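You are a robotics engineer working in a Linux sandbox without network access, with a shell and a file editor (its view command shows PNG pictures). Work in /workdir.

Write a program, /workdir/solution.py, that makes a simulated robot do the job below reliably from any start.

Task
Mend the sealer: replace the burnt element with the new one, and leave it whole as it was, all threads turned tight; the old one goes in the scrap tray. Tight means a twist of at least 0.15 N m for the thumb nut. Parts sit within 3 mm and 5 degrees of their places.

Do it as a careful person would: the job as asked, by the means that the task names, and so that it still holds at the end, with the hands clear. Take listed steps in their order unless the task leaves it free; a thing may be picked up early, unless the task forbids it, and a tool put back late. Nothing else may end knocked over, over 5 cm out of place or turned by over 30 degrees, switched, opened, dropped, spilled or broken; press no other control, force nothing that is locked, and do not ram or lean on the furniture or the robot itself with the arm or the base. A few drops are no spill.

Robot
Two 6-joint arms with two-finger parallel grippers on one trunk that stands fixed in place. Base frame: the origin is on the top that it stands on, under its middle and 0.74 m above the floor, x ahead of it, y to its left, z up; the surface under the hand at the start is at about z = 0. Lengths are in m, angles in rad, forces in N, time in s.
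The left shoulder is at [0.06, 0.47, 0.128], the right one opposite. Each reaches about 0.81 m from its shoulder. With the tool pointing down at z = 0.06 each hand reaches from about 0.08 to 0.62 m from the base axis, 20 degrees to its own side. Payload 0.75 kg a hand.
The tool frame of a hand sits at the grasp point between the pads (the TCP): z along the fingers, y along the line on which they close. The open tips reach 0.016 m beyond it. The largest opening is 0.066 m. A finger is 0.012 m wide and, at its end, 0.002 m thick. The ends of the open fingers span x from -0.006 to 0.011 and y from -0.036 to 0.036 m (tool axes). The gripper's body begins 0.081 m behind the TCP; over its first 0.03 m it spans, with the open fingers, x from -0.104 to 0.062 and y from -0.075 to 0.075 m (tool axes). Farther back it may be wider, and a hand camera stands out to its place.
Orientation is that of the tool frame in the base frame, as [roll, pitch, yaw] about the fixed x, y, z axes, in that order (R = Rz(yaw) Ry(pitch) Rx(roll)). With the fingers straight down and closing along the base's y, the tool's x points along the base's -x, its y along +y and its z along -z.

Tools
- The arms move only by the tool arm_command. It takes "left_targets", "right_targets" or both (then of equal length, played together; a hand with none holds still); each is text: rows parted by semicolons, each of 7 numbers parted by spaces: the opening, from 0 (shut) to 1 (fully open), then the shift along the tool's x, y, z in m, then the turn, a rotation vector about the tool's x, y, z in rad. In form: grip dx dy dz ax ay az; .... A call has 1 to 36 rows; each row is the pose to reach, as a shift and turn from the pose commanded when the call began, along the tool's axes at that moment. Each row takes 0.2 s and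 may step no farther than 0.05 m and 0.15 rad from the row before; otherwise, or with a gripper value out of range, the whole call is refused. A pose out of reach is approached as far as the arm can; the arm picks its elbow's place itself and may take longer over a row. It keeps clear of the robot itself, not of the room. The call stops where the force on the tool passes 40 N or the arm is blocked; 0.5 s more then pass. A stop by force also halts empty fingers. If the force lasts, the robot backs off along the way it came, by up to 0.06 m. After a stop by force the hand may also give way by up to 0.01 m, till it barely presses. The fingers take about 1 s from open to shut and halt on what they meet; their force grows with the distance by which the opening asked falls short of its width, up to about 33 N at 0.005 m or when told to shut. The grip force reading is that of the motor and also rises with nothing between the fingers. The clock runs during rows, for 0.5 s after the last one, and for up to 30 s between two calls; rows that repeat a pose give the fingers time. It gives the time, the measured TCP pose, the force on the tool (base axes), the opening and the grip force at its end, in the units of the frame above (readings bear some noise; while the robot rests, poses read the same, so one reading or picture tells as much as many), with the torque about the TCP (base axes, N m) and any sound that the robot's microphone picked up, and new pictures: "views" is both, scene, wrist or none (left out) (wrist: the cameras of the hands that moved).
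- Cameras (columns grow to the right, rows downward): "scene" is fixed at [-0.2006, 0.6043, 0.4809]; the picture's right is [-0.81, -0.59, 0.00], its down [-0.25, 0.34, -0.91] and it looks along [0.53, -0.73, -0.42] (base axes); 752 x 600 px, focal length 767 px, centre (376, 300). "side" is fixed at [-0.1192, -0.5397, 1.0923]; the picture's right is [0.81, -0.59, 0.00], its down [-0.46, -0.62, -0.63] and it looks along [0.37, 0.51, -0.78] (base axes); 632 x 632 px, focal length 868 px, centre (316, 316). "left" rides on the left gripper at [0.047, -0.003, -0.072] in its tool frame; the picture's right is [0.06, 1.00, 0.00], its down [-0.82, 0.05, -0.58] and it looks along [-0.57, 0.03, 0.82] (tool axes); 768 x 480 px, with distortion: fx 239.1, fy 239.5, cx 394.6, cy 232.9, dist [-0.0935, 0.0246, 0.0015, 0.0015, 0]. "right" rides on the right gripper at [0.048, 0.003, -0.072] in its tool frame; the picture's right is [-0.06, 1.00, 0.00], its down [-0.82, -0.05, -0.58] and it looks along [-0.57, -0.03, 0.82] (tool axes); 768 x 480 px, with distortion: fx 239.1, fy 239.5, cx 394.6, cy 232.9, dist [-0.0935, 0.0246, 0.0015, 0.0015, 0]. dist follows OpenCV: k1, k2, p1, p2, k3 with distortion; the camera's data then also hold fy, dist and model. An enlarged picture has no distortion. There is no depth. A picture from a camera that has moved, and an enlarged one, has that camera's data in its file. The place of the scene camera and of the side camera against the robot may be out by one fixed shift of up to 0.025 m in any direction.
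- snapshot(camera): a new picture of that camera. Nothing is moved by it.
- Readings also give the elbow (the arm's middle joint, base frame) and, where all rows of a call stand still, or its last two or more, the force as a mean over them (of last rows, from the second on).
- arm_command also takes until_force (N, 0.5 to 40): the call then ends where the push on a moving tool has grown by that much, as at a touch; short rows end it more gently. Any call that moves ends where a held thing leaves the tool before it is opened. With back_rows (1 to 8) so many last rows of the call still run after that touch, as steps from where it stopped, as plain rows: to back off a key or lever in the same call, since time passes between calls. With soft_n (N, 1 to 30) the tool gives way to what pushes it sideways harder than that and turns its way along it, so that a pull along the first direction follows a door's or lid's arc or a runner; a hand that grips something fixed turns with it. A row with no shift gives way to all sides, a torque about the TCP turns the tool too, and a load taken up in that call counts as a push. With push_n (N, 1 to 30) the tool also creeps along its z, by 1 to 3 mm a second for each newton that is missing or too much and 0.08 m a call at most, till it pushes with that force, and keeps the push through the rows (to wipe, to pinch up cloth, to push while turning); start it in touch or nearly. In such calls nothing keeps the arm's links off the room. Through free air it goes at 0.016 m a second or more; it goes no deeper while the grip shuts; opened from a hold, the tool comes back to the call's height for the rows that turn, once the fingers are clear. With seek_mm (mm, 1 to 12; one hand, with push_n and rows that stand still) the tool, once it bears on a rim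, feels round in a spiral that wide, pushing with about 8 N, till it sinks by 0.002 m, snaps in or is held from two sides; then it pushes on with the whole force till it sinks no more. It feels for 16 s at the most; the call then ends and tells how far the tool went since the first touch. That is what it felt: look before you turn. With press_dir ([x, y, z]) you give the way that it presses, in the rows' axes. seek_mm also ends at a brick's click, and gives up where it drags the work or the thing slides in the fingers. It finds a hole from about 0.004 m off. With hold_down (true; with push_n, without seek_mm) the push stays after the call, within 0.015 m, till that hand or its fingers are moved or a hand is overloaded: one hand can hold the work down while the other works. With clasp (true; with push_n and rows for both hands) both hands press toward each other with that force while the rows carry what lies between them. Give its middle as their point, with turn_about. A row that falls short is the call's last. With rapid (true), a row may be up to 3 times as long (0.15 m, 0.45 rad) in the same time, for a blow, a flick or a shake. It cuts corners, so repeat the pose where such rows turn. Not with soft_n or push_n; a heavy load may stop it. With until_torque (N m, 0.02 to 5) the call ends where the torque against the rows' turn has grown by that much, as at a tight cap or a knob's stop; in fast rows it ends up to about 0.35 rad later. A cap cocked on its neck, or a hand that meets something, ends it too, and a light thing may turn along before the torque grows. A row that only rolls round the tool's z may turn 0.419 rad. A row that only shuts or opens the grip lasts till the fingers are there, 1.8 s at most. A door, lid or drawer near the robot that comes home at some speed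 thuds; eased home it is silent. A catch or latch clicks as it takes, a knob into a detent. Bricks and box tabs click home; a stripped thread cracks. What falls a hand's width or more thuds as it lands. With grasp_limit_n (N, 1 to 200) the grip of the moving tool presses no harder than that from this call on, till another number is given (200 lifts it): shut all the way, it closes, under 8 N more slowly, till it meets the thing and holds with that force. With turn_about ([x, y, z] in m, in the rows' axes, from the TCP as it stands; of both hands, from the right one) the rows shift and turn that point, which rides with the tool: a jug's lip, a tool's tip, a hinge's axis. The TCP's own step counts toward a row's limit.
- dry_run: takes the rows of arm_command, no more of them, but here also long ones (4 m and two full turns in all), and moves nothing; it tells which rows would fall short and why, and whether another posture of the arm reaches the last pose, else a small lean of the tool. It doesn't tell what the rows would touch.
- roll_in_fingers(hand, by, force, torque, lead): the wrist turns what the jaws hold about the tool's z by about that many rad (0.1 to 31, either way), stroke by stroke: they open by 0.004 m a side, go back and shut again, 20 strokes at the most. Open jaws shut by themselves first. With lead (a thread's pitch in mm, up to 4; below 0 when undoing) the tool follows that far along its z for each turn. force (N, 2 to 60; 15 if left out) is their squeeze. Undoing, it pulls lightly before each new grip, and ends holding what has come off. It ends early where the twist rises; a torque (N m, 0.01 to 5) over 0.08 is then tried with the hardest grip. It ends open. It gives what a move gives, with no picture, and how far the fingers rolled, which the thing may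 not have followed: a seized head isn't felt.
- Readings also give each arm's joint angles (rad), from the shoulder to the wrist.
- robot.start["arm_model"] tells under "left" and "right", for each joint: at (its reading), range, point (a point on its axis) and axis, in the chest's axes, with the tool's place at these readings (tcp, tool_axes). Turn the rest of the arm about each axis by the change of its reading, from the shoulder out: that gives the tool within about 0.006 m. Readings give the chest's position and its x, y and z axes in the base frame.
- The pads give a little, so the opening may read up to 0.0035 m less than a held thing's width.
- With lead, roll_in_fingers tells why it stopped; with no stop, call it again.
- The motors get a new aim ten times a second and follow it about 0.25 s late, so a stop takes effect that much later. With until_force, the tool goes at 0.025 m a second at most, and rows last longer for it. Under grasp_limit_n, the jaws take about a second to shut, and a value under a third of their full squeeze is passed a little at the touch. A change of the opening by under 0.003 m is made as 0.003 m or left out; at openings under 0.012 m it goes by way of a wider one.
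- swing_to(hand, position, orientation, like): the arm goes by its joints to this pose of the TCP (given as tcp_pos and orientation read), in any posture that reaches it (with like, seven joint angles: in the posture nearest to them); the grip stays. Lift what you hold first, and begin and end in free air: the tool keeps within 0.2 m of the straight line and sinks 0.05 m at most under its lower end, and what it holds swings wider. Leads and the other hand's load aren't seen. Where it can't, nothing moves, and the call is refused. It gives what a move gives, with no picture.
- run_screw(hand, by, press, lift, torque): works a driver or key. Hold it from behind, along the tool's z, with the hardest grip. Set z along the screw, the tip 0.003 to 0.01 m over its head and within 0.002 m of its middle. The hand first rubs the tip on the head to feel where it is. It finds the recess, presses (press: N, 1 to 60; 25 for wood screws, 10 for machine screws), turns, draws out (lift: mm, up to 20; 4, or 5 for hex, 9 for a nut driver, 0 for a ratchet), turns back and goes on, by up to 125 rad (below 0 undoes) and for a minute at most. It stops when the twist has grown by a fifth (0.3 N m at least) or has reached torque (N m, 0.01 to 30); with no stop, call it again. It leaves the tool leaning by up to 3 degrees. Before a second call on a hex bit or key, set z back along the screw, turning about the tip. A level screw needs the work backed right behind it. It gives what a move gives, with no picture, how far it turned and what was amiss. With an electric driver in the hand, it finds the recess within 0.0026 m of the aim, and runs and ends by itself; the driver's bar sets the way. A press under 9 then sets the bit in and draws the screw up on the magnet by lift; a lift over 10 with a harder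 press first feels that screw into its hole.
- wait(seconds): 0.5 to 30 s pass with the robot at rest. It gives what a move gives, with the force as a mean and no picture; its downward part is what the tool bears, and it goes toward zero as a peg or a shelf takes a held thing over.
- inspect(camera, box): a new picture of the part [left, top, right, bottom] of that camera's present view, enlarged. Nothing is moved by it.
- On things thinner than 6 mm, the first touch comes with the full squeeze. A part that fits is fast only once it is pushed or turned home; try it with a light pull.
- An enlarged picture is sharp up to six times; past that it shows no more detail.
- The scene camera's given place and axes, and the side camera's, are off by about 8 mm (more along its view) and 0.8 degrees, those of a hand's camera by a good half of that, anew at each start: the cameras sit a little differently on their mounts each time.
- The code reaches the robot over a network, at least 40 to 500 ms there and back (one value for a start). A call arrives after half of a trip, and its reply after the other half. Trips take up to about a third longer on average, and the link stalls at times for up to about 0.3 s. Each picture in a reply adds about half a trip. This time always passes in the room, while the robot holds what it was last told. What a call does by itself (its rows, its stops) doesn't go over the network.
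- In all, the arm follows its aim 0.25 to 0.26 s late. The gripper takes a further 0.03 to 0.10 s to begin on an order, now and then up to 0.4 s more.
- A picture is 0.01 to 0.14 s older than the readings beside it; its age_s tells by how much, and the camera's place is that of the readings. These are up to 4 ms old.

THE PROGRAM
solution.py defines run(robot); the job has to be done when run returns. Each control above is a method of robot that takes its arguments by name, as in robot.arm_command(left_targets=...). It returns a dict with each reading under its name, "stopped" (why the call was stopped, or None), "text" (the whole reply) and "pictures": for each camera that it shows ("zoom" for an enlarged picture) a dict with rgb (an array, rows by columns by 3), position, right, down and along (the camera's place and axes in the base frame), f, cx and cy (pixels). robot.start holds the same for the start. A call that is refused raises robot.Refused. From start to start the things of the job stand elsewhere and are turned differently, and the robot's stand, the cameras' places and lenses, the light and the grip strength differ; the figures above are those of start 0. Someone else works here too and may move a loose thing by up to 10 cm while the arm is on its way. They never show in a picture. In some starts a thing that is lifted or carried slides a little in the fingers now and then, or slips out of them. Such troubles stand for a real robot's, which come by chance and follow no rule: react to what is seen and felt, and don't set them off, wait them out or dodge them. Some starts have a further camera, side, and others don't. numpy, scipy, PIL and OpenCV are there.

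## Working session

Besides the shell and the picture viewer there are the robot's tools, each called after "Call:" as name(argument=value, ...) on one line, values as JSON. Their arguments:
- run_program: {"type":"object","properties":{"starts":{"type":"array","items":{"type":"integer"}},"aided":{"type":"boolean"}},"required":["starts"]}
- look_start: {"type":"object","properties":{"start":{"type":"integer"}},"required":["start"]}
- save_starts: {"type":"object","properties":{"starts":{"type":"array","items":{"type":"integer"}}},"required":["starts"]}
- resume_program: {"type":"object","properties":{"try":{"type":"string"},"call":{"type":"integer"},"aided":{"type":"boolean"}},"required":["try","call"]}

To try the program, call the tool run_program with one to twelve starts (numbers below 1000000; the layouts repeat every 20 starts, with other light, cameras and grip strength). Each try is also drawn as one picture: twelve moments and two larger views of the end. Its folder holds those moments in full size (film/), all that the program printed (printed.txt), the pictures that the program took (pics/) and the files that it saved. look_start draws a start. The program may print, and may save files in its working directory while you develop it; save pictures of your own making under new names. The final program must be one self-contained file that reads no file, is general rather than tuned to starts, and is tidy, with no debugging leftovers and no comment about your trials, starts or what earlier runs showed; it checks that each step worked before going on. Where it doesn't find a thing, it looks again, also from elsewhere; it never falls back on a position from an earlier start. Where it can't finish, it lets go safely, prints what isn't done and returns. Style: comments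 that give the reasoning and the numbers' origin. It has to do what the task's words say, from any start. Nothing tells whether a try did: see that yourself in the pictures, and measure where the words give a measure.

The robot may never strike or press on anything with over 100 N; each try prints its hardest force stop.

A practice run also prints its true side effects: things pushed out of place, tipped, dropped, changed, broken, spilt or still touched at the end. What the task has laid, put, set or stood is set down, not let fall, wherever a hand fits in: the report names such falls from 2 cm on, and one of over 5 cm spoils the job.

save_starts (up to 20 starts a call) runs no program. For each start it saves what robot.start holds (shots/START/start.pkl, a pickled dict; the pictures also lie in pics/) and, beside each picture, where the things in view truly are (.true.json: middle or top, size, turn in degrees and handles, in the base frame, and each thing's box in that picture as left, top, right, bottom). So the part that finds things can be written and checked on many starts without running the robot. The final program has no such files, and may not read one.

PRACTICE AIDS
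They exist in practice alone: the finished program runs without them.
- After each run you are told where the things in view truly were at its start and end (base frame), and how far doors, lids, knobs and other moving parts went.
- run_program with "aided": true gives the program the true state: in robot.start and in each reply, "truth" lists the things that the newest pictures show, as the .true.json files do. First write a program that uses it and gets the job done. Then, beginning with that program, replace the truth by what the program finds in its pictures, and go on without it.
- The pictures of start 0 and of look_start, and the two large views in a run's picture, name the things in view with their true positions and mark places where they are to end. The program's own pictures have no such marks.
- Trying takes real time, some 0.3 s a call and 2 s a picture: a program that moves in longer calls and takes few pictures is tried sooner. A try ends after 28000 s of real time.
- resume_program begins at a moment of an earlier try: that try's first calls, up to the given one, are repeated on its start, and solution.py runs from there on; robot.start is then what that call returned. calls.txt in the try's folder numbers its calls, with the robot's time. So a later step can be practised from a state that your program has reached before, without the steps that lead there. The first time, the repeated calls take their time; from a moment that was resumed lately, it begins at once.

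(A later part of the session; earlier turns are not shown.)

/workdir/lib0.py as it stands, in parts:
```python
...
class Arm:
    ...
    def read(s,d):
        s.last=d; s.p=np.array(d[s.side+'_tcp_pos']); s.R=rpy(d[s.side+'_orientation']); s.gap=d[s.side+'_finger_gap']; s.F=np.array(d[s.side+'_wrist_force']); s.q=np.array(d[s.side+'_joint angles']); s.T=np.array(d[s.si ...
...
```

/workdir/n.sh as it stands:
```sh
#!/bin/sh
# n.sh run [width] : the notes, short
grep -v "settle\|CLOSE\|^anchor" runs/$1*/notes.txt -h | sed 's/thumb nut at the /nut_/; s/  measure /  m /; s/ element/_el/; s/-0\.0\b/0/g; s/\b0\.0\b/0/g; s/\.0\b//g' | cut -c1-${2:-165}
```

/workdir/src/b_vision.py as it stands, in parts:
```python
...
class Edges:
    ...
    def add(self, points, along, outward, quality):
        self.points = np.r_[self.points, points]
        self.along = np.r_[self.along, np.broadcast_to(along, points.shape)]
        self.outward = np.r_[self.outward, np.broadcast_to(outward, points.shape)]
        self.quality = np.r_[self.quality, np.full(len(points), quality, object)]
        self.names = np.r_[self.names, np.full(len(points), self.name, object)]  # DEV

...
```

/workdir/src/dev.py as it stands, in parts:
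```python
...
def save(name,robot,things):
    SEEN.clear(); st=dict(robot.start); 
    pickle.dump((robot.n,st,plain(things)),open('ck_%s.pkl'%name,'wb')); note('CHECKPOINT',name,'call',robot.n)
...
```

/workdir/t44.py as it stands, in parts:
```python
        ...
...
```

```bash
cd /workdir; ./n.sh 074_start634 150 | sed -n '/take off the nut_front/,/take off the cover/p' | grep -v "^look\|  roll\|nut in tool" | tail -32; echo; grep -h -A3 "pull: rose" runs/0[4-7]*/notes.txt | grep -v "^--" | grep "pull: rose" | awk '{print}' | sed 's/  pull: rose//' | sort -u | wc -l
```

```text
===== take off the nut_front pic 18
  m nut_front 0.99 95 [-34 70 78.9][0 0 0.6]  moved [0 0 -0.1]  TRUE [-34 70] top 79 yaw 0 tilt 0
  m nut_front 1.00 96 [-34 70 79.1][0 0 -0.2]  moved [0 0 0.2]  TRUE [-34 70] top 79 yaw 0 tilt 0
  m nut_front 1.00 93 [-34.1 70 79][0 0 0.3]  moved [-0.1 0 -0.1]  TRUE [-34 70] top 79 yaw 0 tilt 0
  grasp off by [0.2 0 -1.6][0.1 -0.6 -0.1]
  gap [23.8]
heights [0]
  m nut_front 0.92 88 [-34 70 79.9][0 0 3.5]  moved [-0.1 -0.7 0.8]  TRUE [-34 70] top 79 yaw 154 tilt 0
heights [0.9]
  m nut_front 0.93 89 [-34 70 80.4][-0.1 0 -7]  moved [-0.1 0.1 0.5]  TRUE [-34 70] top 80 yaw 113 tilt 0
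heights [1.4]
  m nut_front 0.95 89 [-34 70 81.2][0 0 3.9]  moved [0.1 0.2 0.8]  TRUE [-34 70] top 81 yaw 64 tilt 0
heights [2.2]
  m nut_front 0.98 94 [-34 70 82.2][0 0 -7.4]  moved [0 -0.2 1]  TRUE [-34 70] top 82 yaw 23 tilt 0
heights [3.2]
  m nut_front 1.00 94 [-34 70 82.9][0 0 4]  moved [-0.1 -0.3 0.7]  TRUE [-34 70] top 83 yaw -26 tilt 0
heights [3.9]
  m nut_front 0.99 93 [-34 70 83.9][-0.1 0.1 -8.2]  moved [0 0.3 1]  TRUE [-34 70] top 84 yaw -68 tilt 0
heights [4.9]
  m nut_front 1.00 96 [-34 70 84.6][0 0.1 4.6]  moved [0 -0.2 0.7]  TRUE [-34 70] top 85 yaw 245 tilt 0
heights [5.6]
  pull: rose [0.5 -0.5 4.2] [ 2.1  4.8 -3.5]
  m nut_front 0.98 65 [-35.1 68.9 92.3][2.5 3.4 -154.5]  moved [-1 -1.3 -0.1] held [1.6 0.7 0][-0.6 0.4 -3.7] TRUE [-34 69] top 95 yaw 203 tilt 5
  m nut_front 0.91 60 [-35.1 69.3 114.5][2.9 3.7 -154.8]  moved [-1 -1.3 -0.1] held [1.5 0.6 0][-0.5 0.4 -3.8] TRUE [-33 70] top 117 yaw 203 tilt 5
spot [-168 -140 18][0 0 0] [7] trunk [-313.3 16.8 0.1][-0.4 -0.3 2.3]
  m nut_front 1.00 66 [-169.4 -138.5 127.3][-0.1 0.6 70.4]  moved [0 -0.1 0.1] held [1.5 0.7 0.1][-0.5 0.5 -4.3] TRUE [-169 -138] top 127 yaw 69 tilt 
  m nut_front 1.00 66 [-170.3 -139.7 48.3][0.2 0.1 70.8]  moved [0 -0.1 0.1] held [1.4 0.6 0.2][-0.5 0.4 -4.4] TRUE [-169 -139] top 48 yaw 69 tilt 1
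  set down [0.5 -0.1 0.2][0 -0.1 70.6] [ 1.9 -0.1 12.1]
  m nut_front 1.00 96 [-165.9 -140.5 18.1][0 0 70.3]  moved [1.8 -0.2 1.2]  TRUE [-166 -140] top 18 yaw 69 tilt 0
CHECKPOINT 5 call 183
===== take off the cover pic 33

45
```

```bash
cd /workdir && cat > t44.py <<'E'
import glob,re
rows=set()
for f in sorted(glob.glob('runs/0[3-7]*/notes.txt')):
    L=open(f).read().split('\n'); h=None
    for i,l in enumerate(L):
        if l.startswith('heights'): h=l.split('[')[1][:-1]
        if 'pull: rose' in l:
            m=re.findall(r'\[([^\]]*)\]',l); rose=float(m[0].split()[2]); F=[float(x) for x in m[1].split()]
            nxt=[x for x in L[i+1:i+14] if not x.startswith('  roll') and 'settle' not in x]
            meas=next((x for x in nxt[:3] if 'measure' in x or 'MISS' in x),'')
            z=re.findall(r'\[([^\]]*)\]',meas); 
            cont=any(x.startswith('heights') for x in nxt[:7])
            rows.add((round(float(h),1),rose,F[2],cont,(z[0].split()[2] if z else ''),(z[3].split()[2] if 'held' in meas else '-'),'MISS' in meas,f[5:17]))
for r in sorted(rows,key=lambda r:(r[3],r[1])): print(*r,end=' | ')
E
python t44.py | sed 's/True/T/g; s/False/F/g; s/_start/s/g' | fold -w 220
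```

```text
5.5 0.6 -18.8 F 85.6 - F 042s19/ | 5.7 0.7 -10.0 F 85.7 - F 042s8/n | 6.9 1.2 -4.3 F 90.3 1.2 F 069s249 | 6.7 1.6 -6.6 F 90.9 -0.6 F 042s8/n | 6.1 1.7 -4.5 F 91.6 -1.8 F 042s19/ | 6.2 1.9 -6.1 F 88.4 -0.2 F 042s18/ | 6.7
 2.2 -5.6 F 89.1 -1.3 F 042s17/ | 6.9 2.3 -5.3 F 90.1 0.6 F 069s17/ | 6.9 2.3 -6.2 F 88.7 -1.4 F 069s17/ | 6.3 2.3 -5.9 F 87.7 0.4 F 069s249 | 6.3 2.4 -3.8 F 88.9 -0.8 F 074s634 | 6.6 2.5 -8.0 F 91.2 -0.3 F 042s19/ | 7.2
 2.5 -4.8 F 90.0 -1.3 F 042s17/ | 7.1 2.6 -3.0 F 91.9 -0.3 F 042s18/ | 7.2 3.1 -4.8 F 92.9 -0.5 F 074s500 | 6.9 3.1 -4.6 F 92.3 -0.2 F 042s7/n | 6.5 3.3 -2.4 F 91.0 0.4 F 042s7/n | 6.6 3.6 -3.0 F 90.8 1.2 F 042s8/n | 5.6
 4.2 -3.5 F 92.3 -0.0 F 074s634 | 6.2 5.1 -4.0 F 91.5 0.1 F 041s7/n | 6.2 5.3 -6.0 F 99.6 -0.7 F 074s500 | 5.9 5.6 -2.7 F 92.3 1.1 F 041s7/n | 5.9 6.2 -3.6 F 92.8 1.1 F 041s0/n | 7.5 7.9 -2.1 F 94.3 0.4 F 041s0/n | 5.6 0
.2 -5.5 T 85.6 - F 042s8/n | 5.6 0.3 -14.9 T 86.0 -0.1 F 041s0/n | 5.4 0.3 -7.9 T 85.3 - F 069s249 | 5.5 0.3 -14.6 T 85.2 - F 042s18/ | 6.4 0.3 -18.0 T 86.1 - F 042s18/ | 5.4 0.4 -18.6 T 85.4 - F 042s18/ | 6.1 0.5 -13.7 
T 85.7 - F 042s17/ | 6.2 0.5 -11.3 T 85.9 - F 069s17/ | 5.7 0.6 -15.1 T 86.2 - F 042s17/ | 5.3 0.6 -16.5 T 83.5 -2.4 F 041s0/n | 6.3 0.6 -16.9 T 86.2 - F 074s500 | 5.1 0.7 -18.7 T 83.0 -1.1 F 041s0/n | 6.0 0.7 -16.1 T 85
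.9 - F 042s7/n | 5.6 0.7 -16.9 T 85.3 - F 074s634 | 5.6 0.8 -9.8 T 85.5 - F 042s7/n | 5.9 0.8 -15.8 T 85.9 - F 069s249 | 5.6 0.8 -13.9 T 85.9 - F 069s17/ | 5.2 0.9 -19.6 T 83.9 -1.4 F 041s7/n | 5.4 1.0 -8.9 T 83.9 -2.1 F
 041s7/n | 5.5 1.0 -16.4 T 85.3 - F 074s500 | 5.2 1.0 -12.2 T 83.0 -0.3 F 041s7/n | 
```

```bash
cd /workdir && cat > probe.py <<'E'
def run(robot):
    s=robot.start
    print('P',s['time'],s['right_tcp_pos'],s['right_wrist_force'],s['right_ft_torque'],s['right_finger_gap'],s['right_joint angles'],s.get('stopped'))
    d=robot.snapshot(camera='right')
    for t in d.get('truth',[]):
        if 'nut' in t['name'] or t['name']=='spare sealer': print(t['name'],t['centre'],t['tilt'],t['foot_top_z'])
E
cp probe.py solution.py
```

```text
(no output)
```

Call:
resume_program(try="073_start634", call=162, aided=true)

```text
start 634: the program ran to its end; ended at 309 s after 1 calls; force stops 0; side effects: sp nut0 is still touched; picture: runs/075_start634/film.png
truly, at the start (base frame, m): new element middle [0.387, -0.095, 0.021], turned -96.0 degrees; element cover middle [0.278, -0.015, 0.067], turned -90.0 degrees; thumb nut middle [0.263, 0.055, 0.07], turned -90.0 degrees; thumb nut middle [0.263, -0.085, 0.07], turned -90.0 degrees; burnt element middle [0.297, -0.015, 0.069], turned -90.0 degrees; scrap top [0.327, 0.225, 0.004], turned -90.0 degrees; spare sealer arm middle [0.297, -0.3, 0.25], turned to 125.0 degrees (shut 0.0, open 125.0); spare sealer middle [0.291, -0.04, 0.056], turned -90.0 degrees; scrap tray middle [0.327, 0.225, 0.013], turned -90.0 degrees; element rest middle [0.387, -0.095, 0.008], turned -96.0 degrees; leaflet middle [0.602, -0.028, 0.133], turned -99.0 degrees; bottle cap middle [0.237, 0.455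, 0.011], turned 90.0 degrees; refill bottle middle [0.327, 0.515, 0.07], turned -168.0 degrees; refill bottle middle [0.412, 0.515, 0.07], turned -121.0 degrees; bottle cap middle [0.237, 0.515, 0.011], turned 90.0 degrees
truly, at the end (base frame, m): new element middle [0.387, -0.095, 0.021], turned -96.0 degrees; element cover middle [0.279, -0.015, 0.067], turned -90.0 degrees; thumb nut middle [0.263, 0.055, 0.075], turned 38.0 degrees; thumb nut middle [0.178, -0.156, 0.009], turned -21.0 degrees; burnt element middle [0.297, -0.015, 0.069], turned -90.0 degrees; scrap top [0.327, 0.225, 0.004], turned -90.0 degrees; spare sealer middle [0.291, -0.04, 0.056], turned -90.0 degrees; scrap tray middle [0.327, 0.225, 0.013], turned -90.0 degrees; element rest middle [0.387, -0.095, 0.008], turned -96.0 degrees; bottle cap middle [0.237, 0.455, 0.011], turned 90.0 degrees; refill bottle middle [0.327, 0.515, 0.07], turned -168.0 degrees; bottle cap middle [0.237, 0.515, 0.011], turned 90.0 degrees; refill bottle middle [0.412, 0.515, 0.07], turned -121.0 degrees; bottle cap middle [0.237, 0.575, 0.011], turned 90.0 degrees; leaflet middle [0.602, -0.028, 0.133], turned -99.0 degrees; refill bottle middle [0.327, 0.6, 0.07], turned 98.0 degrees
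truly, parts that move: spare sealer arm turns from 0 (shut) to 125 (open) degrees: 125 at the start, 125 to 125 on the way, 125 at the end
P 308.4 [0.2607, 0.0486, 0.0961] [-4.5, -9.6, 0.0] [-0.06, 0.16, -0.01] 0.0231 [1.164, 0.754, 0.0, 0.853, 0.105, 1.497, -1.443] None
thumb nut [0.263, 0.055, 0.075] 0 [0.066, 0.084]
thumb nut [0.178, -0.156, 0.009] 0 [0.0, 0.018]
spare sealer [0.291, -0.04, 0.056] 0 [0.0, 0.112]
```

Call:
resume_program(try="073_start634", call=163, aided=true)

```text
start 634: the program ran to its end; ended at 312 s after 1 calls; force stops 0; side effects: sp nut0 is still touched; picture: runs/076_start634/film.png
truly, at the start (base frame, m): new element middle [0.387, -0.095, 0.021], turned -96.0 degrees; element cover middle [0.278, -0.015, 0.067], turned -90.0 degrees; thumb nut middle [0.263, 0.055, 0.07], turned -90.0 degrees; thumb nut middle [0.263, -0.085, 0.07], turned -90.0 degrees; burnt element middle [0.297, -0.015, 0.069], turned -90.0 degrees; scrap top [0.327, 0.225, 0.004], turned -90.0 degrees; spare sealer arm middle [0.297, -0.3, 0.25], turned to 125.0 degrees (shut 0.0, open 125.0); spare sealer middle [0.291, -0.04, 0.056], turned -90.0 degrees; scrap tray middle [0.327, 0.225, 0.013], turned -90.0 degrees; element rest middle [0.387, -0.095, 0.008], turned -96.0 degrees; leaflet middle [0.602, -0.028, 0.133], turned -99.0 degrees; bottle cap middle [0.237, 0.455, 0.011], turned 90.0 degrees; refill bottle middle [0.327, 0.515, 0.07], turned -168.0 degrees; refill bottle middle [0.412, 0.515, 0.07], turned -121.0 degrees; bottle cap middle [0.237, 0.515, 0.011], turned 90.0 degrees
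truly, at the end (base frame, m): new element middle [0.387, -0.095, 0.021], turned -96.0 degrees; element cover middle [0.276, -0.017, 0.069], turned -89.0 degrees; thumb nut middle [0.259, 0.053, 0.078], turned 113.0 degrees; thumb nut middle [0.178, -0.156, 0.009], turned -21.0 degrees; burnt element middle [0.294, -0.016, 0.07], turned -89.0 degrees; scrap top [0.327, 0.225, 0.004], turned -90.0 degrees; spare sealer middle [0.289, -0.041, 0.057], turned -89.0 degrees; scrap tray middle [0.327, 0.225, 0.013], turned -90.0 degrees; element rest middle [0.387, -0.095, 0.008], turned -96.0 degrees; bottle cap middle [0.237, 0.455, 0.011], turned 90.0 degrees; refill bottle middle [0.327, 0.515, 0.07], turned -168.0 degrees; bottle cap middle [0.237, 0.515, 0.011], turned 90.0 degrees; refill bottle middle [0.412, 0.515, 0.07], turned -121.0 degrees; bottle cap middle [0.237, 0.575, 0.011], turned 90.0 degrees; leaflet middle [0.602, -0.028, 0.133], turned -99.0 degrees; refill bottle middle [0.327, 0.6, 0.07], turned 98.0 degrees
truly, parts that move: spare sealer arm turns from 0 (shut) to 125 (open) degrees: 125 at the start, 125 to 125 on the way, 125 at the end
P 311.4 [0.257, 0.0483, 0.099] [-4.8, -4.6, -14.3] [0.06, 0.23, -0.02] 0.0231 [1.168, 0.754, 0.0, 0.845, 0.108, 1.515, -2.749] None
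thumb nut [0.259, 0.053, 0.078] 0 [0.068, 0.087]
thumb nut [0.178, -0.156, 0.009] 0 [0.0, 0.018]
spare sealer [0.289, -0.041, 0.057] 0 [0.0, 0.115]
```

Call:
resume_program(try="073_start634", call=164, aided=true)

```text
start 634: the program ran to its end; ended at 313 s after 1 calls; force stops 0; side effects: sp nut0 is still touched; picture: runs/077_start634/film.png
truly, at the start (base frame, m): new element middle [0.387, -0.095, 0.021], turned -96.0 degrees; element cover middle [0.278, -0.015, 0.067], turned -90.0 degrees; thumb nut middle [0.263, 0.055, 0.07], turned -90.0 degrees; thumb nut middle [0.263, -0.085, 0.07], turned -90.0 degrees; burnt element middle [0.297, -0.015, 0.069], turned -90.0 degrees; scrap top [0.327, 0.225, 0.004], turned -90.0 degrees; spare sealer arm middle [0.297, -0.3, 0.25], turned to 125.0 degrees (shut 0.0, open 125.0); spare sealer middle [0.291, -0.04, 0.056], turned -90.0 degrees; scrap tray middle [0.327, 0.225, 0.013], turned -90.0 degrees; element rest middle [0.387, -0.095, 0.008], turned -96.0 degrees; leaflet middle [0.602, -0.028, 0.133], turned -99.0 degrees; bottle cap middle [0.237, 0.455, 0.011], turned 90.0 degrees; refill bottle middle [0.327, 0.515, 0.07], turned -168.0 degrees; refill bottle middle [0.412, 0.515, 0.07], turned -121.0 degrees; bottle cap middle [0.237, 0.515, 0.011], turned 90.0 degrees
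truly, at the end (base frame, m): new element middle [0.387, -0.095, 0.021], turned -96.0 degrees; element cover middle [0.276, -0.017, 0.069], turned -89.0 degrees; thumb nut middle [0.258, 0.053, 0.077], turned 113.0 degrees; thumb nut middle [0.178, -0.156, 0.009], turned -21.0 degrees; burnt element middle [0.294, -0.016, 0.07], turned -89.0 degrees; scrap top [0.327, 0.225, 0.004], turned -90.0 degrees; spare sealer middle [0.288, -0.041, 0.057], turned -89.0 degrees; scrap tray middle [0.327, 0.225, 0.013], turned -90.0 degrees; element rest middle [0.387, -0.095, 0.008], turned -96.0 degrees; bottle cap middle [0.237, 0.455, 0.011], turned 90.0 degrees; refill bottle middle [0.327, 0.515, 0.07], turned -168.0 degrees; bottle cap middle [0.237, 0.515, 0.011], turned 90.0 degrees; refill bottle middle [0.412, 0.515, 0.07], turned -121.0 degrees; bottle cap middle [0.237, 0.575, 0.011], turned 90.0 degrees; leaflet middle [0.602, -0.028, 0.133], turned -99.0 degrees; refill bottle middle [0.327, 0.6, 0.07], turned 98.0 degrees
truly, parts that move: spare sealer arm turns from 0 (shut) to 125 (open) degrees: 125 at the start, 125 to 125 on the way, 125 at the end
P 312.9 [0.2564, 0.0481, 0.0989] [-1.9, 0.5, -14.6] [0.35, -0.06, 0.0] 0.0231 [1.169, 0.754, 0.0, 0.845, 0.108, 1.517, -2.751] None
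thumb nut [0.258, 0.053, 0.077] 0 [0.068, 0.087]
thumb nut [0.178, -0.156, 0.009] 0 [0.0, 0.018]
spare sealer [0.288, -0.041, 0.057] 0 [0.0, 0.114]
```

Call:
resume_program(try="073_start634", call=166, aided=true)

```text
start 634: the program ran to its end; ended at 315 s after 1 calls; force stops 0; side effects: sp nut0 is still touched; picture: runs/078_start634/film.png
truly, at the start (base frame, m): new element middle [0.387, -0.095, 0.021], turned -96.0 degrees; element cover middle [0.278, -0.015, 0.067], turned -90.0 degrees; thumb nut middle [0.263, 0.055, 0.07], turned -90.0 degrees; thumb nut middle [0.263, -0.085, 0.07], turned -90.0 degrees; burnt element middle [0.297, -0.015, 0.069], turned -90.0 degrees; scrap top [0.327, 0.225, 0.004], turned -90.0 degrees; spare sealer arm middle [0.297, -0.3, 0.25], turned to 125.0 degrees (shut 0.0, open 125.0); spare sealer middle [0.291, -0.04, 0.056], turned -90.0 degrees; scrap tray middle [0.327, 0.225, 0.013], turned -90.0 degrees; element rest middle [0.387, -0.095, 0.008], turned -96.0 degrees; leaflet middle [0.602, -0.028, 0.133], turned -99.0 degrees; bottle cap middle [0.237, 0.455, 0.011], turned 90.0 degrees; refill bottle middle [0.327, 0.515, 0.07], turned -168.0 degrees; refill bottle middle [0.412, 0.515, 0.07], turned -121.0 degrees; bottle cap middle [0.237, 0.515, 0.011], turned 90.0 degrees
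truly, at the end (base frame, m): new element middle [0.387, -0.095, 0.021], turned -96.0 degrees; element cover middle [0.274, -0.017, 0.069], turned -89.0 degrees; thumb nut middle [0.256, 0.053, 0.078], turned 113.0 degrees; thumb nut middle [0.178, -0.156, 0.009], turned -21.0 degrees; burnt element middle [0.292, -0.016, 0.07], turned -88.0 degrees; scrap top [0.327, 0.225, 0.004], turned -90.0 degrees; spare sealer middle [0.287, -0.041, 0.057], turned -88.0 degrees; scrap tray middle [0.327, 0.225, 0.013], turned -90.0 degrees; element rest middle [0.387, -0.095, 0.008], turned -96.0 degrees; bottle cap middle [0.237, 0.455, 0.011], turned 90.0 degrees; refill bottle middle [0.327, 0.515, 0.07], turned -168.0 degrees; bottle cap middle [0.237, 0.515, 0.011], turned 90.0 degrees; refill bottle middle [0.412, 0.515, 0.07], turned -121.0 degrees; bottle cap middle [0.237, 0.575, 0.011], turned 90.0 degrees; leaflet middle [0.602, -0.028, 0.133], turned -99.0 degrees; refill bottle middle [0.327, 0.6, 0.07], turned 98.0 degrees
truly, parts that move: spare sealer arm turns from 0 (shut) to 125 (open) degrees: 125 at the start, 125 to 125 on the way, 125 at the end
P 315.0 [0.2542, 0.0475, 0.099] [-8.0, -14.1, -18.8] [0.4, 0.03, 0.02] 0.0231 [1.173, 0.754, 0.0, 0.845, 0.11, 1.524, -2.751] None
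thumb nut [0.256, 0.053, 0.078] 0 [0.069, 0.087]
thumb nut [0.178, -0.156, 0.009] 0 [0.0, 0.018]
spare sealer [0.287, -0.041, 0.057] 0 [0.0, 0.115]
```

```bash
cd /workdir && python final.py >/dev/null; python - <<'E'
from PIL import Image
im=Image.open('runs/073_start557/film.png').crop((0,0,1280,600)); im.save('my/m.png')
E
sed -n 452,495p runs/073_start529/calls.txt | paste - - - - - -; grep -c . runs/073_start557/calls.txt; grep -n "wait" runs/073_start557/calls.txt | cut -d: -f2 | paste - - - - - -
```

```text
452 772.9 s snapshot	453 774.6 s arm_command	454 774.7 s snapshot	455 776.8 s arm_command	456 778.5 s arm_command	457 779.7 s arm_command
458 781.4 s wait	459 784.0 s arm_command	460 791.1 s arm_command	461 791.9 s swing_to	462 792.1 s snapshot	463 792.6 s snapshot
464 801.3 s arm_command	465 802.9 s wait	466 805.3 s arm_command	467 812.8 s arm_command	468 813.7 s swing_to	469 813.8 s snapshot
470 814.3 s snapshot	471 823.5 s arm_command	472 824.3 s arm_command	473 825.9 s wait	474 828.4 s arm_command	475 836.7 s arm_command
476 837.6 s arm_command	477 838.4 s swing_to	478 838.5 s snapshot	479 839.1 s snapshot	480 844.4 s arm_command	481 846.0 s wait
482 849.9 s arm_command	483 851.5 s wait	484 852.7 s arm_command	485 854.3 s wait	486 857.0 s arm_command	487 858.6 s wait
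488 860.9 s arm_command	489 862.5 s wait	490 864.5 s arm_command	491 866.1 s wait	492 869.0 s arm_command	493 870.6 s wait
494 872.9 s arm_command	495 876.5 s arm_command				
1053
215 364.9 s wait	444 705.0 s wait	504 791.1 s wait	536 851.4 s wait	568 907.7 s wait	598 964.8 s wait
622 1004.9 s wait	651 1055.7 s wait	683 1111.4 s wait	711 1165.1 s wait	734 1204.6 s wait	753 1237.5 s wait
```

View /workdir/my/m.png

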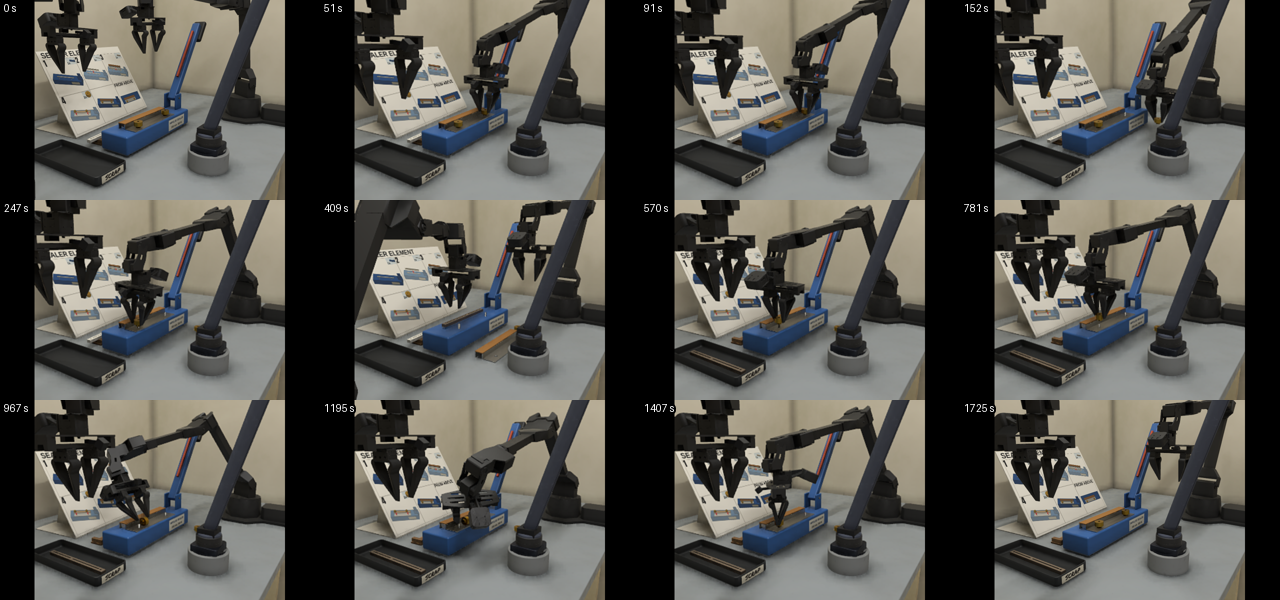

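Call:
save_starts(starts=[529,557])

```text
shots/529: start.pkl, pics/000_scene.true.json, pics/000_right.true.json, pics/000_left.true.json, pics/000_side.true.json
shots/557: start.pkl, pics/000_scene.true.json, pics/000_right.true.json, pics/000_left.true.json, pics/000_side.true.json
```

```bash
cd /workdir && wc -l src/*.py && md5sum solution.py solution_072.py && cat src/0_head.py src/d_hand.py
```

```text
     9 src/0_head.py
   132 src/a_geom.py
   283 src/b_vision.py
   184 src/c_shapes.py
   375 src/d_hand.py
    99 src/dev.py
  1039 src/e_job.py
    22 src/f_run.py
  2143 total
c93f7ab927daa15cbdc0cd2aad8fd4ee  solution.py
c93f7ab927daa15cbdc0cd2aad8fd4ee  solution_072.py
"""Mend the sealer: thumb nuts and cover off, the burnt element into the scrap tray, the new element onto
its pins, the cover back, and the nuts tight again.

The holes leave about a millimetre of play, while the arms' readings are off by up to a centimetre. So the
hands steer by their own cameras: the edges of the sealer and of each part are fitted to every picture, and
all poses are kept in the sealer's frame. Each step ends by looking at what it did, and can be begun again
from wherever a slipped or moved part has left things.
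"""

# ---------------------------------------------------------------------------------------------
# An arm: its kinematics, what its readings are worth, and how to bring it somewhere exactly
# ---------------------------------------------------------------------------------------------

JOINTS = [0, 1, 3, 4, 5, 6]  # of the seven listed, the third does not move
SHOULDER, ELBOW, ROLL = 1, 2, 5
FULL_GAP = 66 * MM


class Chain:
    """An arm's kinematics in the base frame, from robot.start['arm_model']."""

    def __init__(self, start, side):
        model, chest = start['arm_model'][side], np.array(start['chest position'])
        self.zero = np.array(model['at'])[JOINTS]
        self.points = np.array(model['point'])[JOINTS] + chest
        self.axes = unit(np.array(model['axis'])[JOINTS])
        self.range = np.array(model['range'])[JOINTS]
        self.tool = pose(np.array(model['tcp']) + chest, squared_up(model['tool_axes']))

    def solve(self, q):
        """The tool's pose, and a point and the direction of each joint's axis."""
        t, points, axes = np.eye(4), [], []
        for point, axis, turn in zip(self.points, self.axes, rot(self.axes * (q - self.zero)[:, None])):
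            points.append(apply(t, point))
            axes.append(t[:3, :3] @ axis)
            t = t @ pose(point - turn @ point, turn)
        return t @ self.tool, np.array(points), np.array(axes)

    def forward(self, q):
        return self.solve(q)[0]

    def jacobian(self, q, about=(0, 0, 0)):
        tool, points, axes = self.solve(q)
        return np.r_[np.cross(axes, apply(tool, about) - points).T, axes.T]

    def inverse(self, goal, q):
        """The joint angles near q that give the pose, or None."""
        for _ in range(40):
            error = twist(self.forward(q), goal)
            if abs(error).max() < 1e-6:
                return q
            jacobian = self.jacobian(q)
            step = np.linalg.solve(jacobian.T @ jacobian + 1e-6 * np.eye(6), jacobian.T @ error)
            q = q + step * min(1, 0.4 / abs(step).max())
        return None

    def weight(self, q):
        """About what torque (N m) the arm's weight puts on each joint: 8 N at each link's middle."""
        tool, points, axes = self.solve(q)
        links = {1: points[1] + points[2], 2: points[2] + points[4], 4: points[4] + tool[:3, 3]}
        return np.array([sum(axes[j] @ np.cross(ends / 2 - points[j], -8 * Z)
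                             for k, ends in links.items() if k >= j) for j in range(6)])


class Hand:
    """One arm with its gripper and camera. Poses given to it and by it are true poses in the sealer's frame.

    The readings are off by up to a centimetre and some degrees. A Kalman filter learns why from every
    sight of the sealer; its state is the joints' offsets (6), their sag under weight (6), the error in the
    sealer's place (6), and the error in the camera's seat about the fingertips (6)."""

    # A joint comes to rest off its command by its sag, less its friction on the side from which it came, give or
    # take the scatter (rad, and rad for each N m of weight; all measured in free moves).
    SAG = np.array([0, 3.2, 2.4, 0, 0, 0]) * 1e-3
    FRICTION = np.array([2.5, 8, 9, 2, 4, 3.5]) * 1e-3
    LOADED_FRICTION = np.array([0, 1.6, 0, 0, 0, 0]) * 1e-3
    SCATTER = np.array([2.4, 3.5, 6, 3.3, 4.3, 3.3]) * 1e-3
    # The shortest step that breaks a joint loose for sure.
    RUN_UP = np.array([7, 5, 6, 12, 12, 12]) * 1e-3

    def __init__(self, robot, side):
        self.robot, self.side = robot, side
        self.facing = 90 * DEG if side == 'right' else -90 * DEG  # the yaw with the camera toward its shoulder
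        self.chain = Chain(robot.start, side)
        self.take(robot.start)
        self.commanded, self.anchored, self.opening = self.read, False, 1.0
        self.mount = inv(self.read) @ View(robot.start['pictures'][side]).camera
        self.from_base = np.eye(4)
        self.bias = np.zeros(6)  # what this arm's joints rest off by beyond that
        self.idle_twists = []  # what the wrist's own friction reads as, rolling clockwise
        self.state = np.zeros(24)
        self.doubt = np.diag(np.r_[[0.035] * 6, 0, 0.004, 0.006, 0.01, 0.01, 0,
                                   0.02, 0.02, 0.002, 0.004, 0.004, 0.03, [0.0003] * 3, [0.01] * 3] ** 2)
        self.seen_at = self.q

    # -- what the arm knows of itself --

    def take(self, reply):
        self.reply = reply
        self.read = pose(reply[self.side + '_tcp_pos'],
                         Rotation.from_euler('xyz', reply[self.side + '_orientation']).as_matrix())
        self.angles = list(reply[self.side + '_joint angles'])
        coarse = np.array(self.angles)[JOINTS]
        fine = self.chain.inverse(self.read, coarse)
        self.q = coarse if fine is None else fine
        self.gap = reply[self.side + '_finger_gap']
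        self.force = np.array(reply[self.side + '_wrist_force'])  # DEV
        self.twist = -self.read[:3, 2] @ reply[self.side + '_ft_torque']

    def tool_at(self, q, state=None):
        state = self.state if state is None else state
        bent = q + state[:6] + state[6:12] * self.chain.weight(q)
        return small(state[12:18]) @ self.from_base @ self.chain.forward(bent)

    def seat(self, state=None):
        state = self.state if state is None else state
        return pose(TIP * Z) @ small(state[18:]) @ pose(-TIP * Z) @ self.mount

    @property
    def base(self):
        return small(self.state[12:18]) @ self.from_base

    @property
    def tool(self):
        return self.tool_at(self.q)

    @property
    def place(self):
        return self.tool[:3, 3]

    def joints_for(self, goal):
        """The joint readings at which the tool truly has this pose, or None if it is out of reach."""
        wanted = inv(self.base) @ goal
        # Start from the usual posture, turned toward the goal, so that the elbow stays up.
        seed = self.chain.zero.copy()
        tool, points, axes = self.chain.solve(seed)
        old, new = tool[:3, 3] - points[0], wanted[:3, 3] - points[0]
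        seed[0] += axes[0, 2] * (np.arctan2(new[1], new[0]) - np.arctan2(old[1], old[0]))
        seed[ROLL] += axes[ROLL] @ twist(self.chain.forward(seed), wanted)[3:]
        bent = self.chain.inverse(wanted, seed)
        if bent is None:
            return None
        q = bent - self.state[:6]
        q = q - self.state[6:12] * self.chain.weight(q - self.state[6:12] * self.chain.weight(q))
        q[ROLL] = (q[ROLL] + np.pi) % (2 * np.pi) - np.pi
        return q if (q > self.chain.range[:, 0]).all() and (q < self.chain.range[:, 1]).all() else None

    def must_reach(self, goal):
        q = self.joints_for(goal)
        if q is None:
            raise Setback(f'the {self.side} hand cannot reach where it has to go')
        return q

    def ease(self, goal):
        """How far the elbow is still bent at a pose (rad); 0 if it is out of reach."""
        q = self.joints_for(goal)
        return 0 if q is None else q[ELBOW]

    def within_reach(self, goal):
        """The pose, drawn toward the shoulder as far as it takes to keep the elbow bent."""
        for _ in range(15):
            if self.ease(goal) > 0.45:
                break
            goal = pose(5 * MM * unit((apply(self.from_base, self.chain.points[0]) - goal[:3, 3]) * (X + Y))) @ goal
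        return goal

    def solids(self, q, gap):
        """The corners of the convex parts of the arm, the gripper and its fingers at these joint angles."""
        _, points, axes = self.chain.solve(q)
        tool, to_sealer = self.tool_at(q), self.tool_at(q) @ inv(self.chain.forward(q))
        solids = [apply(tool, corners_of(part)) for part in GRIPPER] + [apply(tool, hull) for hull in finger_hulls(gap)]
        for link, joint, following in ((UPPER_ARM, 1, 2), (FOREARM, 2, 4)):
            along = unit(points[following] - points[joint])
            frame = pose(points[joint], np.c_[along, axes[joint], np.cross(along, axes[joint])])
            solids.append(apply(to_sealer @ frame, link))
        return solids

    # -- looking --

    def view(self, around=None, width=200):
        """A picture from the hand's camera: the whole, or `width` pixels of it round a point, enlarged."""
        if around is None:
            reply = self.reply if self.side in self.reply.get('pictures', {}) else self.robot.snapshot(camera=self.side)
            picture = reply['pictures'][self.side]
            self.reply = {}
        else:
            whole = View(self.robot.start['pictures'][self.side])
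            whole.camera = self.tool @ self.seat()
            half = np.array([width, width * whole.height / whole.width]) / 2
            middle = np.clip(whole.pixels(np.array(around)), half, np.array([whole.width, whole.height]) - half)
            box = [int(v) for v in np.r_[middle - half, middle + half]]
            picture = self.robot.inspect(camera=self.side, box=box)['pictures']['zoom']
        view = View(picture)
        view.close, view.camera = True, self.tool @ self.seat()
        blocked = np.zeros(view.blocked.shape, np.uint8)
        for hull in finger_hulls(self.gap):
            corners = view.project(apply(inv(self.seat()), hull))
            cv2.fillConvexPoly(blocked, cv2.convexHull(corners.astype(np.int32)), 1)
        rim = int(view.focal[0] / 239 * 2 + 1) * 2 + 1
        view.blocked = cv2.dilate(blocked, np.ones((rim, rim), np.uint8)) > 0
        # What the filter's state leaves out grows with the way that the arm has come since its last look.
        drift = 0.0007 + 0.004 * min(1, np.linalg.norm(self.q - self.seen_at))
        self.doubt[:6, :6] += np.diag(np.array([0.5, 0.5, 0.7, 1, 1, 1]) * drift) ** 2
        self.seen_at = self.q
        view.picture = picture  # DEV
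        return view

    def find_fingers(self):
        """Find where the camera sits against the fingertips. That may be over a centimetre from where it is said to be,
        most of all along the fingers; one fit reaches about 6 mm across the view, so several begin side by side."""
        view = self.view(apply(self.tool, [0, 0, 0.005]), 280)
        view.blocked[:] = False
        shifts = np.array(list(itertools.product((0, -6, 6), (0, -6, 6), (0, -12, 12)))) * MM
        fit = best_of(Fit([view], lambda eye: finger_edges(self.gap), self.tool, spread_of(6 * MM, 0.005), 12,
                          self.tool @ pose(shift)) for shift in shifts)
        note('fingers', self.side, ps(inv(self.tool) @ fit.pose), '%.2f' % fit.share)  # DEV
        if fit.share > 0.85:
            self.mount = inv(fit.pose) @ view.camera
        return fit.share > 0.85

    def camera(self, state):
        return self.tool_at(self.q, state) @ self.seat(state)

    def slope(self, placed):
        """How a thing at this pose would seem to shift and turn for an error in each part of the state."""
        seen = inv(placed) @ self.camera(self.state)
        return np.stack([six(seen @ inv(self.camera(self.state + 1e-5 * e)) @ placed) / 1e-5 for e in np.eye(24)], 1)

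    def doubt_about(self, placed):
        slope = self.slope(placed)
        return slope @ self.doubt @ slope.T

    def learn(self, view, fit):
        """Learn where the hand truly is from a fit in the view just taken, whose spread included the hand's doubt.
        Gives the fitted pose as the corrected hand sees it."""
        gain = self.doubt @ self.slope(fit.expected).T @ np.linalg.inv(fit.prior)
        self.state = self.state + gain @ six(inv(fit.expected) @ fit.pose)
        self.doubt = self.doubt - gain @ (fit.prior - fit.spread) @ gain.T
        seen, view.camera = inv(view.camera) @ fit.pose, self.camera(self.state)
        return view.camera @ seen

    def rebase(self, sealer):
        """Take note that the sealer has been found at this pose, and not where it was thought to be."""
        self.from_base = inv(sealer) @ self.base
        self.state[12:18] = 0
        self.jolted(8 * MM)

    def jolted(self, shift=1.5 * MM):
        """The sealer is light: any touch may have moved it by about so much."""
        self.doubt[12:18, 12:18] += spread_of([shift, shift, 0], [0, 0, shift / 0.15])

    # -- moving --

    def anchor(self):
        """Rows count from the commanded pose, which no reading tells: at the start and after a stop it lies
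        millimetres off the arm's. A swing to the pose that is read, in free air, makes it known."""
        if not self.anchored:
            self.commanded = self.read
            self.take(self.robot.swing_to(
                hand=self.side, position=self.read[:3, 3].tolist(), like=self.angles,
                orientation=Rotation.from_matrix(self.read[:3, :3]).as_euler('xyz').tolist()))
            note('anchor', ps(inv(self.commanded) @ self.read), self.reply['text'][:200].replace('\n', '|'))  # DEV
            self.anchored = True

    def send(self, poses, opening=None):
        """Play commanded poses (as the robot reads them): a row each, or more where a step is too long."""
        self.opening = self.opening if opening is None else min(1.0, opening / FULL_GAP)
        steps = []
        for a, b in zip([self.commanded] + poses, poses):
            step = six(inv(a) @ b)
            most = 0.4 if abs(step[[0, 1, 3, 4]]).max() < 1e-4 else 0.14  # a row that only rolls may turn farther
            count = 1 + int(max(np.linalg.norm(step[:3]) / 0.045, np.linalg.norm(step[3:]) / most))
            steps += [a @ small(step * (k + 1) / count) for k in range(count)]
        while steps:
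            rows, steps = [np.round(six(inv(self.commanded) @ p), 6) for p in steps[:36]], steps[36:]
            text = '; '.join(' '.join(f'{v:.6f}' for v in (self.opening, *row)) for row in rows)
            reply = self.robot.arm_command(**{self.side + '_targets': text})
            self.take(reply)
            self.commanded = self.commanded @ small(rows[-1])
            if reply['stopped'] or 'out of reach' in reply['text']:
                note('STOP', reply['stopped'], [l for l in reply['text'].split('\n') if 'reach' in l])  # DEV
                self.commanded, self.anchored = self.read, False
                raise Setback(f'the {self.side} hand was {reply["stopped"] or "kept short of its goal"}')

    def command(self, q, way):
        """The pose to command for joint angles. Each joint's command runs ahead by its friction on the side to which
        it is going (`way` 1 or -1); with 0 it is commanded to the middle of its friction, and stays stuck."""
        weight = self.chain.weight(q)
        self.last = q - self.SAG * weight - self.bias + way * (self.FRICTION + self.LOADED_FRICTION * abs(weight))  # DEV
        friction = self.FRICTION + self.LOADED_FRICTION * abs(weight)
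        return self.chain.forward(q - self.SAG * weight - self.bias + way * friction)

    def follow(self, route, opening=None):
        """Pass through joint angles."""
        way, poses = np.zeros(6), []
        for a, b in zip([self.q] + route, route):
            way = np.clip(way + (b - a) / 0.004, -1, 1)
            poses.append(self.command(b, way))
        self.send(poses + poses[-1:], opening)
        watch(self, route)  # DEV
        short = np.linalg.norm((self.chain.forward(route[-1]) - self.read)[:3, 3])
        if short > 10 * MM: note('  SHORT', mm(short))  # DEV
        if self.anchored and short > 25 * MM:  # the cover resting on its studs makes 16 mm, friction up to 8 more
            raise Setback(f'the {self.side} hand is held up')
        MOVES.append((self.side, route[-1], way, self.last, self.q, len(route), route[-1] - route[max(0, len(route) - 3)], True))  # DEV

    def move(self, *goals, step=25 * MM, opening=None):
        """Go in straight lines through true poses; the wrist turns as the joints do."""
        route = [self.q]
        for goal in goals:
            a, b = route[-1], self.must_reach(goal)
            first, last = self.chain.forward(a)[:3, 3], self.chain.forward(b)[:3, 3]
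            turn = max(np.linalg.norm((self.chain.jacobian(q) @ (b - a))[3:]) for q in (a, b))
            count = 1 + int(max(np.linalg.norm(last - first) / step, turn / 0.12))
            for u in np.arange(1, count + 1) / count:
                near = a + (b - a) * u
                q = self.chain.inverse(pose(first + (last - first) * u, self.chain.forward(near)[:3, :3]), near)
                route.append(near if q is None else q)
            route.append(b)  # a row of rest, or the trailing arm would cut the corner
        self.follow(route[1:-1], opening)

    def sunk(self, q, depth):
        """The joint angles after the tool has sunk. At the sealer's height the shoulder alone swings it nearly
        straight down, while the other joints stay stuck and so keep its aim. Lower down it takes all of them."""
        jacobian = self.chain.jacobian(q)
        swing = jacobian[:3, SHOULDER]
        if np.linalg.norm(swing[:2]) < 0.2 * abs(swing[2]) or q[ELBOW] < 0.8:
            return q - np.eye(6)[SHOULDER] * depth / swing[2]
        return q - np.linalg.solve(jacobian, np.eye(6)[2]) * depth

    def over(self, goal, height):
        """The joint angles from which the tool sinks by this height to a pose."""
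        return self.sunk(self.must_reach(goal), -height)

    def sink(self, depth, step=2 * MM):
        count = 1 + int(abs(depth) / step)
        self.follow([self.sunk(self.q, depth * (k + 1) / count) for k in range(count)])

    def grip(self, gap):
        """Set the fingers to a gap while the joints rest in the middle of their friction."""
        self.follow([self.q], gap)

    def settle(self, wanted, tolerance, about=(0, 0, 0), tries=12):
        """Bring the joints to angles, within a tolerance for the shift and turn of the point `about`.

        A joint sticks until its command is several milliradians off and then jumps, so it cannot take a small step.
        The joints that help most back off and come in again, while the others stay stuck where they are."""
        for attempt in range(tries + 1):
            q = self.q
            slope = np.kron(np.eye(2), self.from_base[:3, :3]) @ self.chain.jacobian(q, about) / np.c_[tolerance]
            error = slope @ (wanted - q)
            if np.linalg.norm(error) < 1 + 0.07 * attempt or attempt == tries:
                return
            options = []
            for moving in itertools.product((False, True), repeat=6):
                if any(moving):
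                    moving, change = np.array(moving), np.zeros(6)
                    change[moving] = np.linalg.lstsq(slope[:, moving], error, rcond=None)[0]
                    cost = np.sum((error - slope @ change) ** 2) + np.sum((slope * self.SCATTER * moving) ** 2)
                    options.append((cost, moving, change))
            _, moving, change = min(options, key=lambda option: option[0])
            # A short step is made by going past the mark and coming back; the shoulder does so from above.
            short = abs(change) < self.RUN_UP
            way = np.where((change < 0) ^ short, -1, 1)
            way[SHOULDER] = 1 if short[SHOULDER] else way[SHOULDER]
            way, mark = way * moving, q + change
            away = self.command(np.where(short, mark - way * self.RUN_UP, q), np.where(short, -way, way))
            there = self.command(mark, way)
            last = self.last  # DEV
            self.send([away, away, self.command(mark - way * 0.003, way), there, there])
            self.bias = np.clip(self.bias + 0.12 * np.clip(self.q - mark, -0.008, 0.008), -0.008, 0.008)
            SETTLES.append((self.side, q, change, way, short, last, self.q, self.bias.copy()))  # DEV
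            detail('  settle %.1f' % np.linalg.norm(error), mm(change), 'miss', mm(self.q - q - change), '-> %.1f' % np.linalg.norm(slope @ (wanted - self.q)))  # DEV

    def roll(self, angle, bearing=0.0, advance=0.0, step=0.35):
        """Turn the wrist alone to a joint angle. With bearing 1 the shoulder is about to slide down, with -1 up;
        the command advances along the fingers during the turn."""
        first, turn = self.command(self.q, bearing * np.eye(6)[SHOULDER]), angle - self.q[ROLL]
        count = 1 + int(abs(turn) / step)
        before = self.place  # DEV
        self.send([first @ flat(advance * u * Z, turn * u) for u in np.r_[np.arange(count + 1) / count, 1]])
        if abs(turn) > 1: detail('  roll %.1f gap %.1f' % (turn, self.gap * 1e3), mm(self.place - before), self.force)  # DEV
        if self.opening > 0 and turn > 1:
            self.idle_twists.append(self.twist)
```

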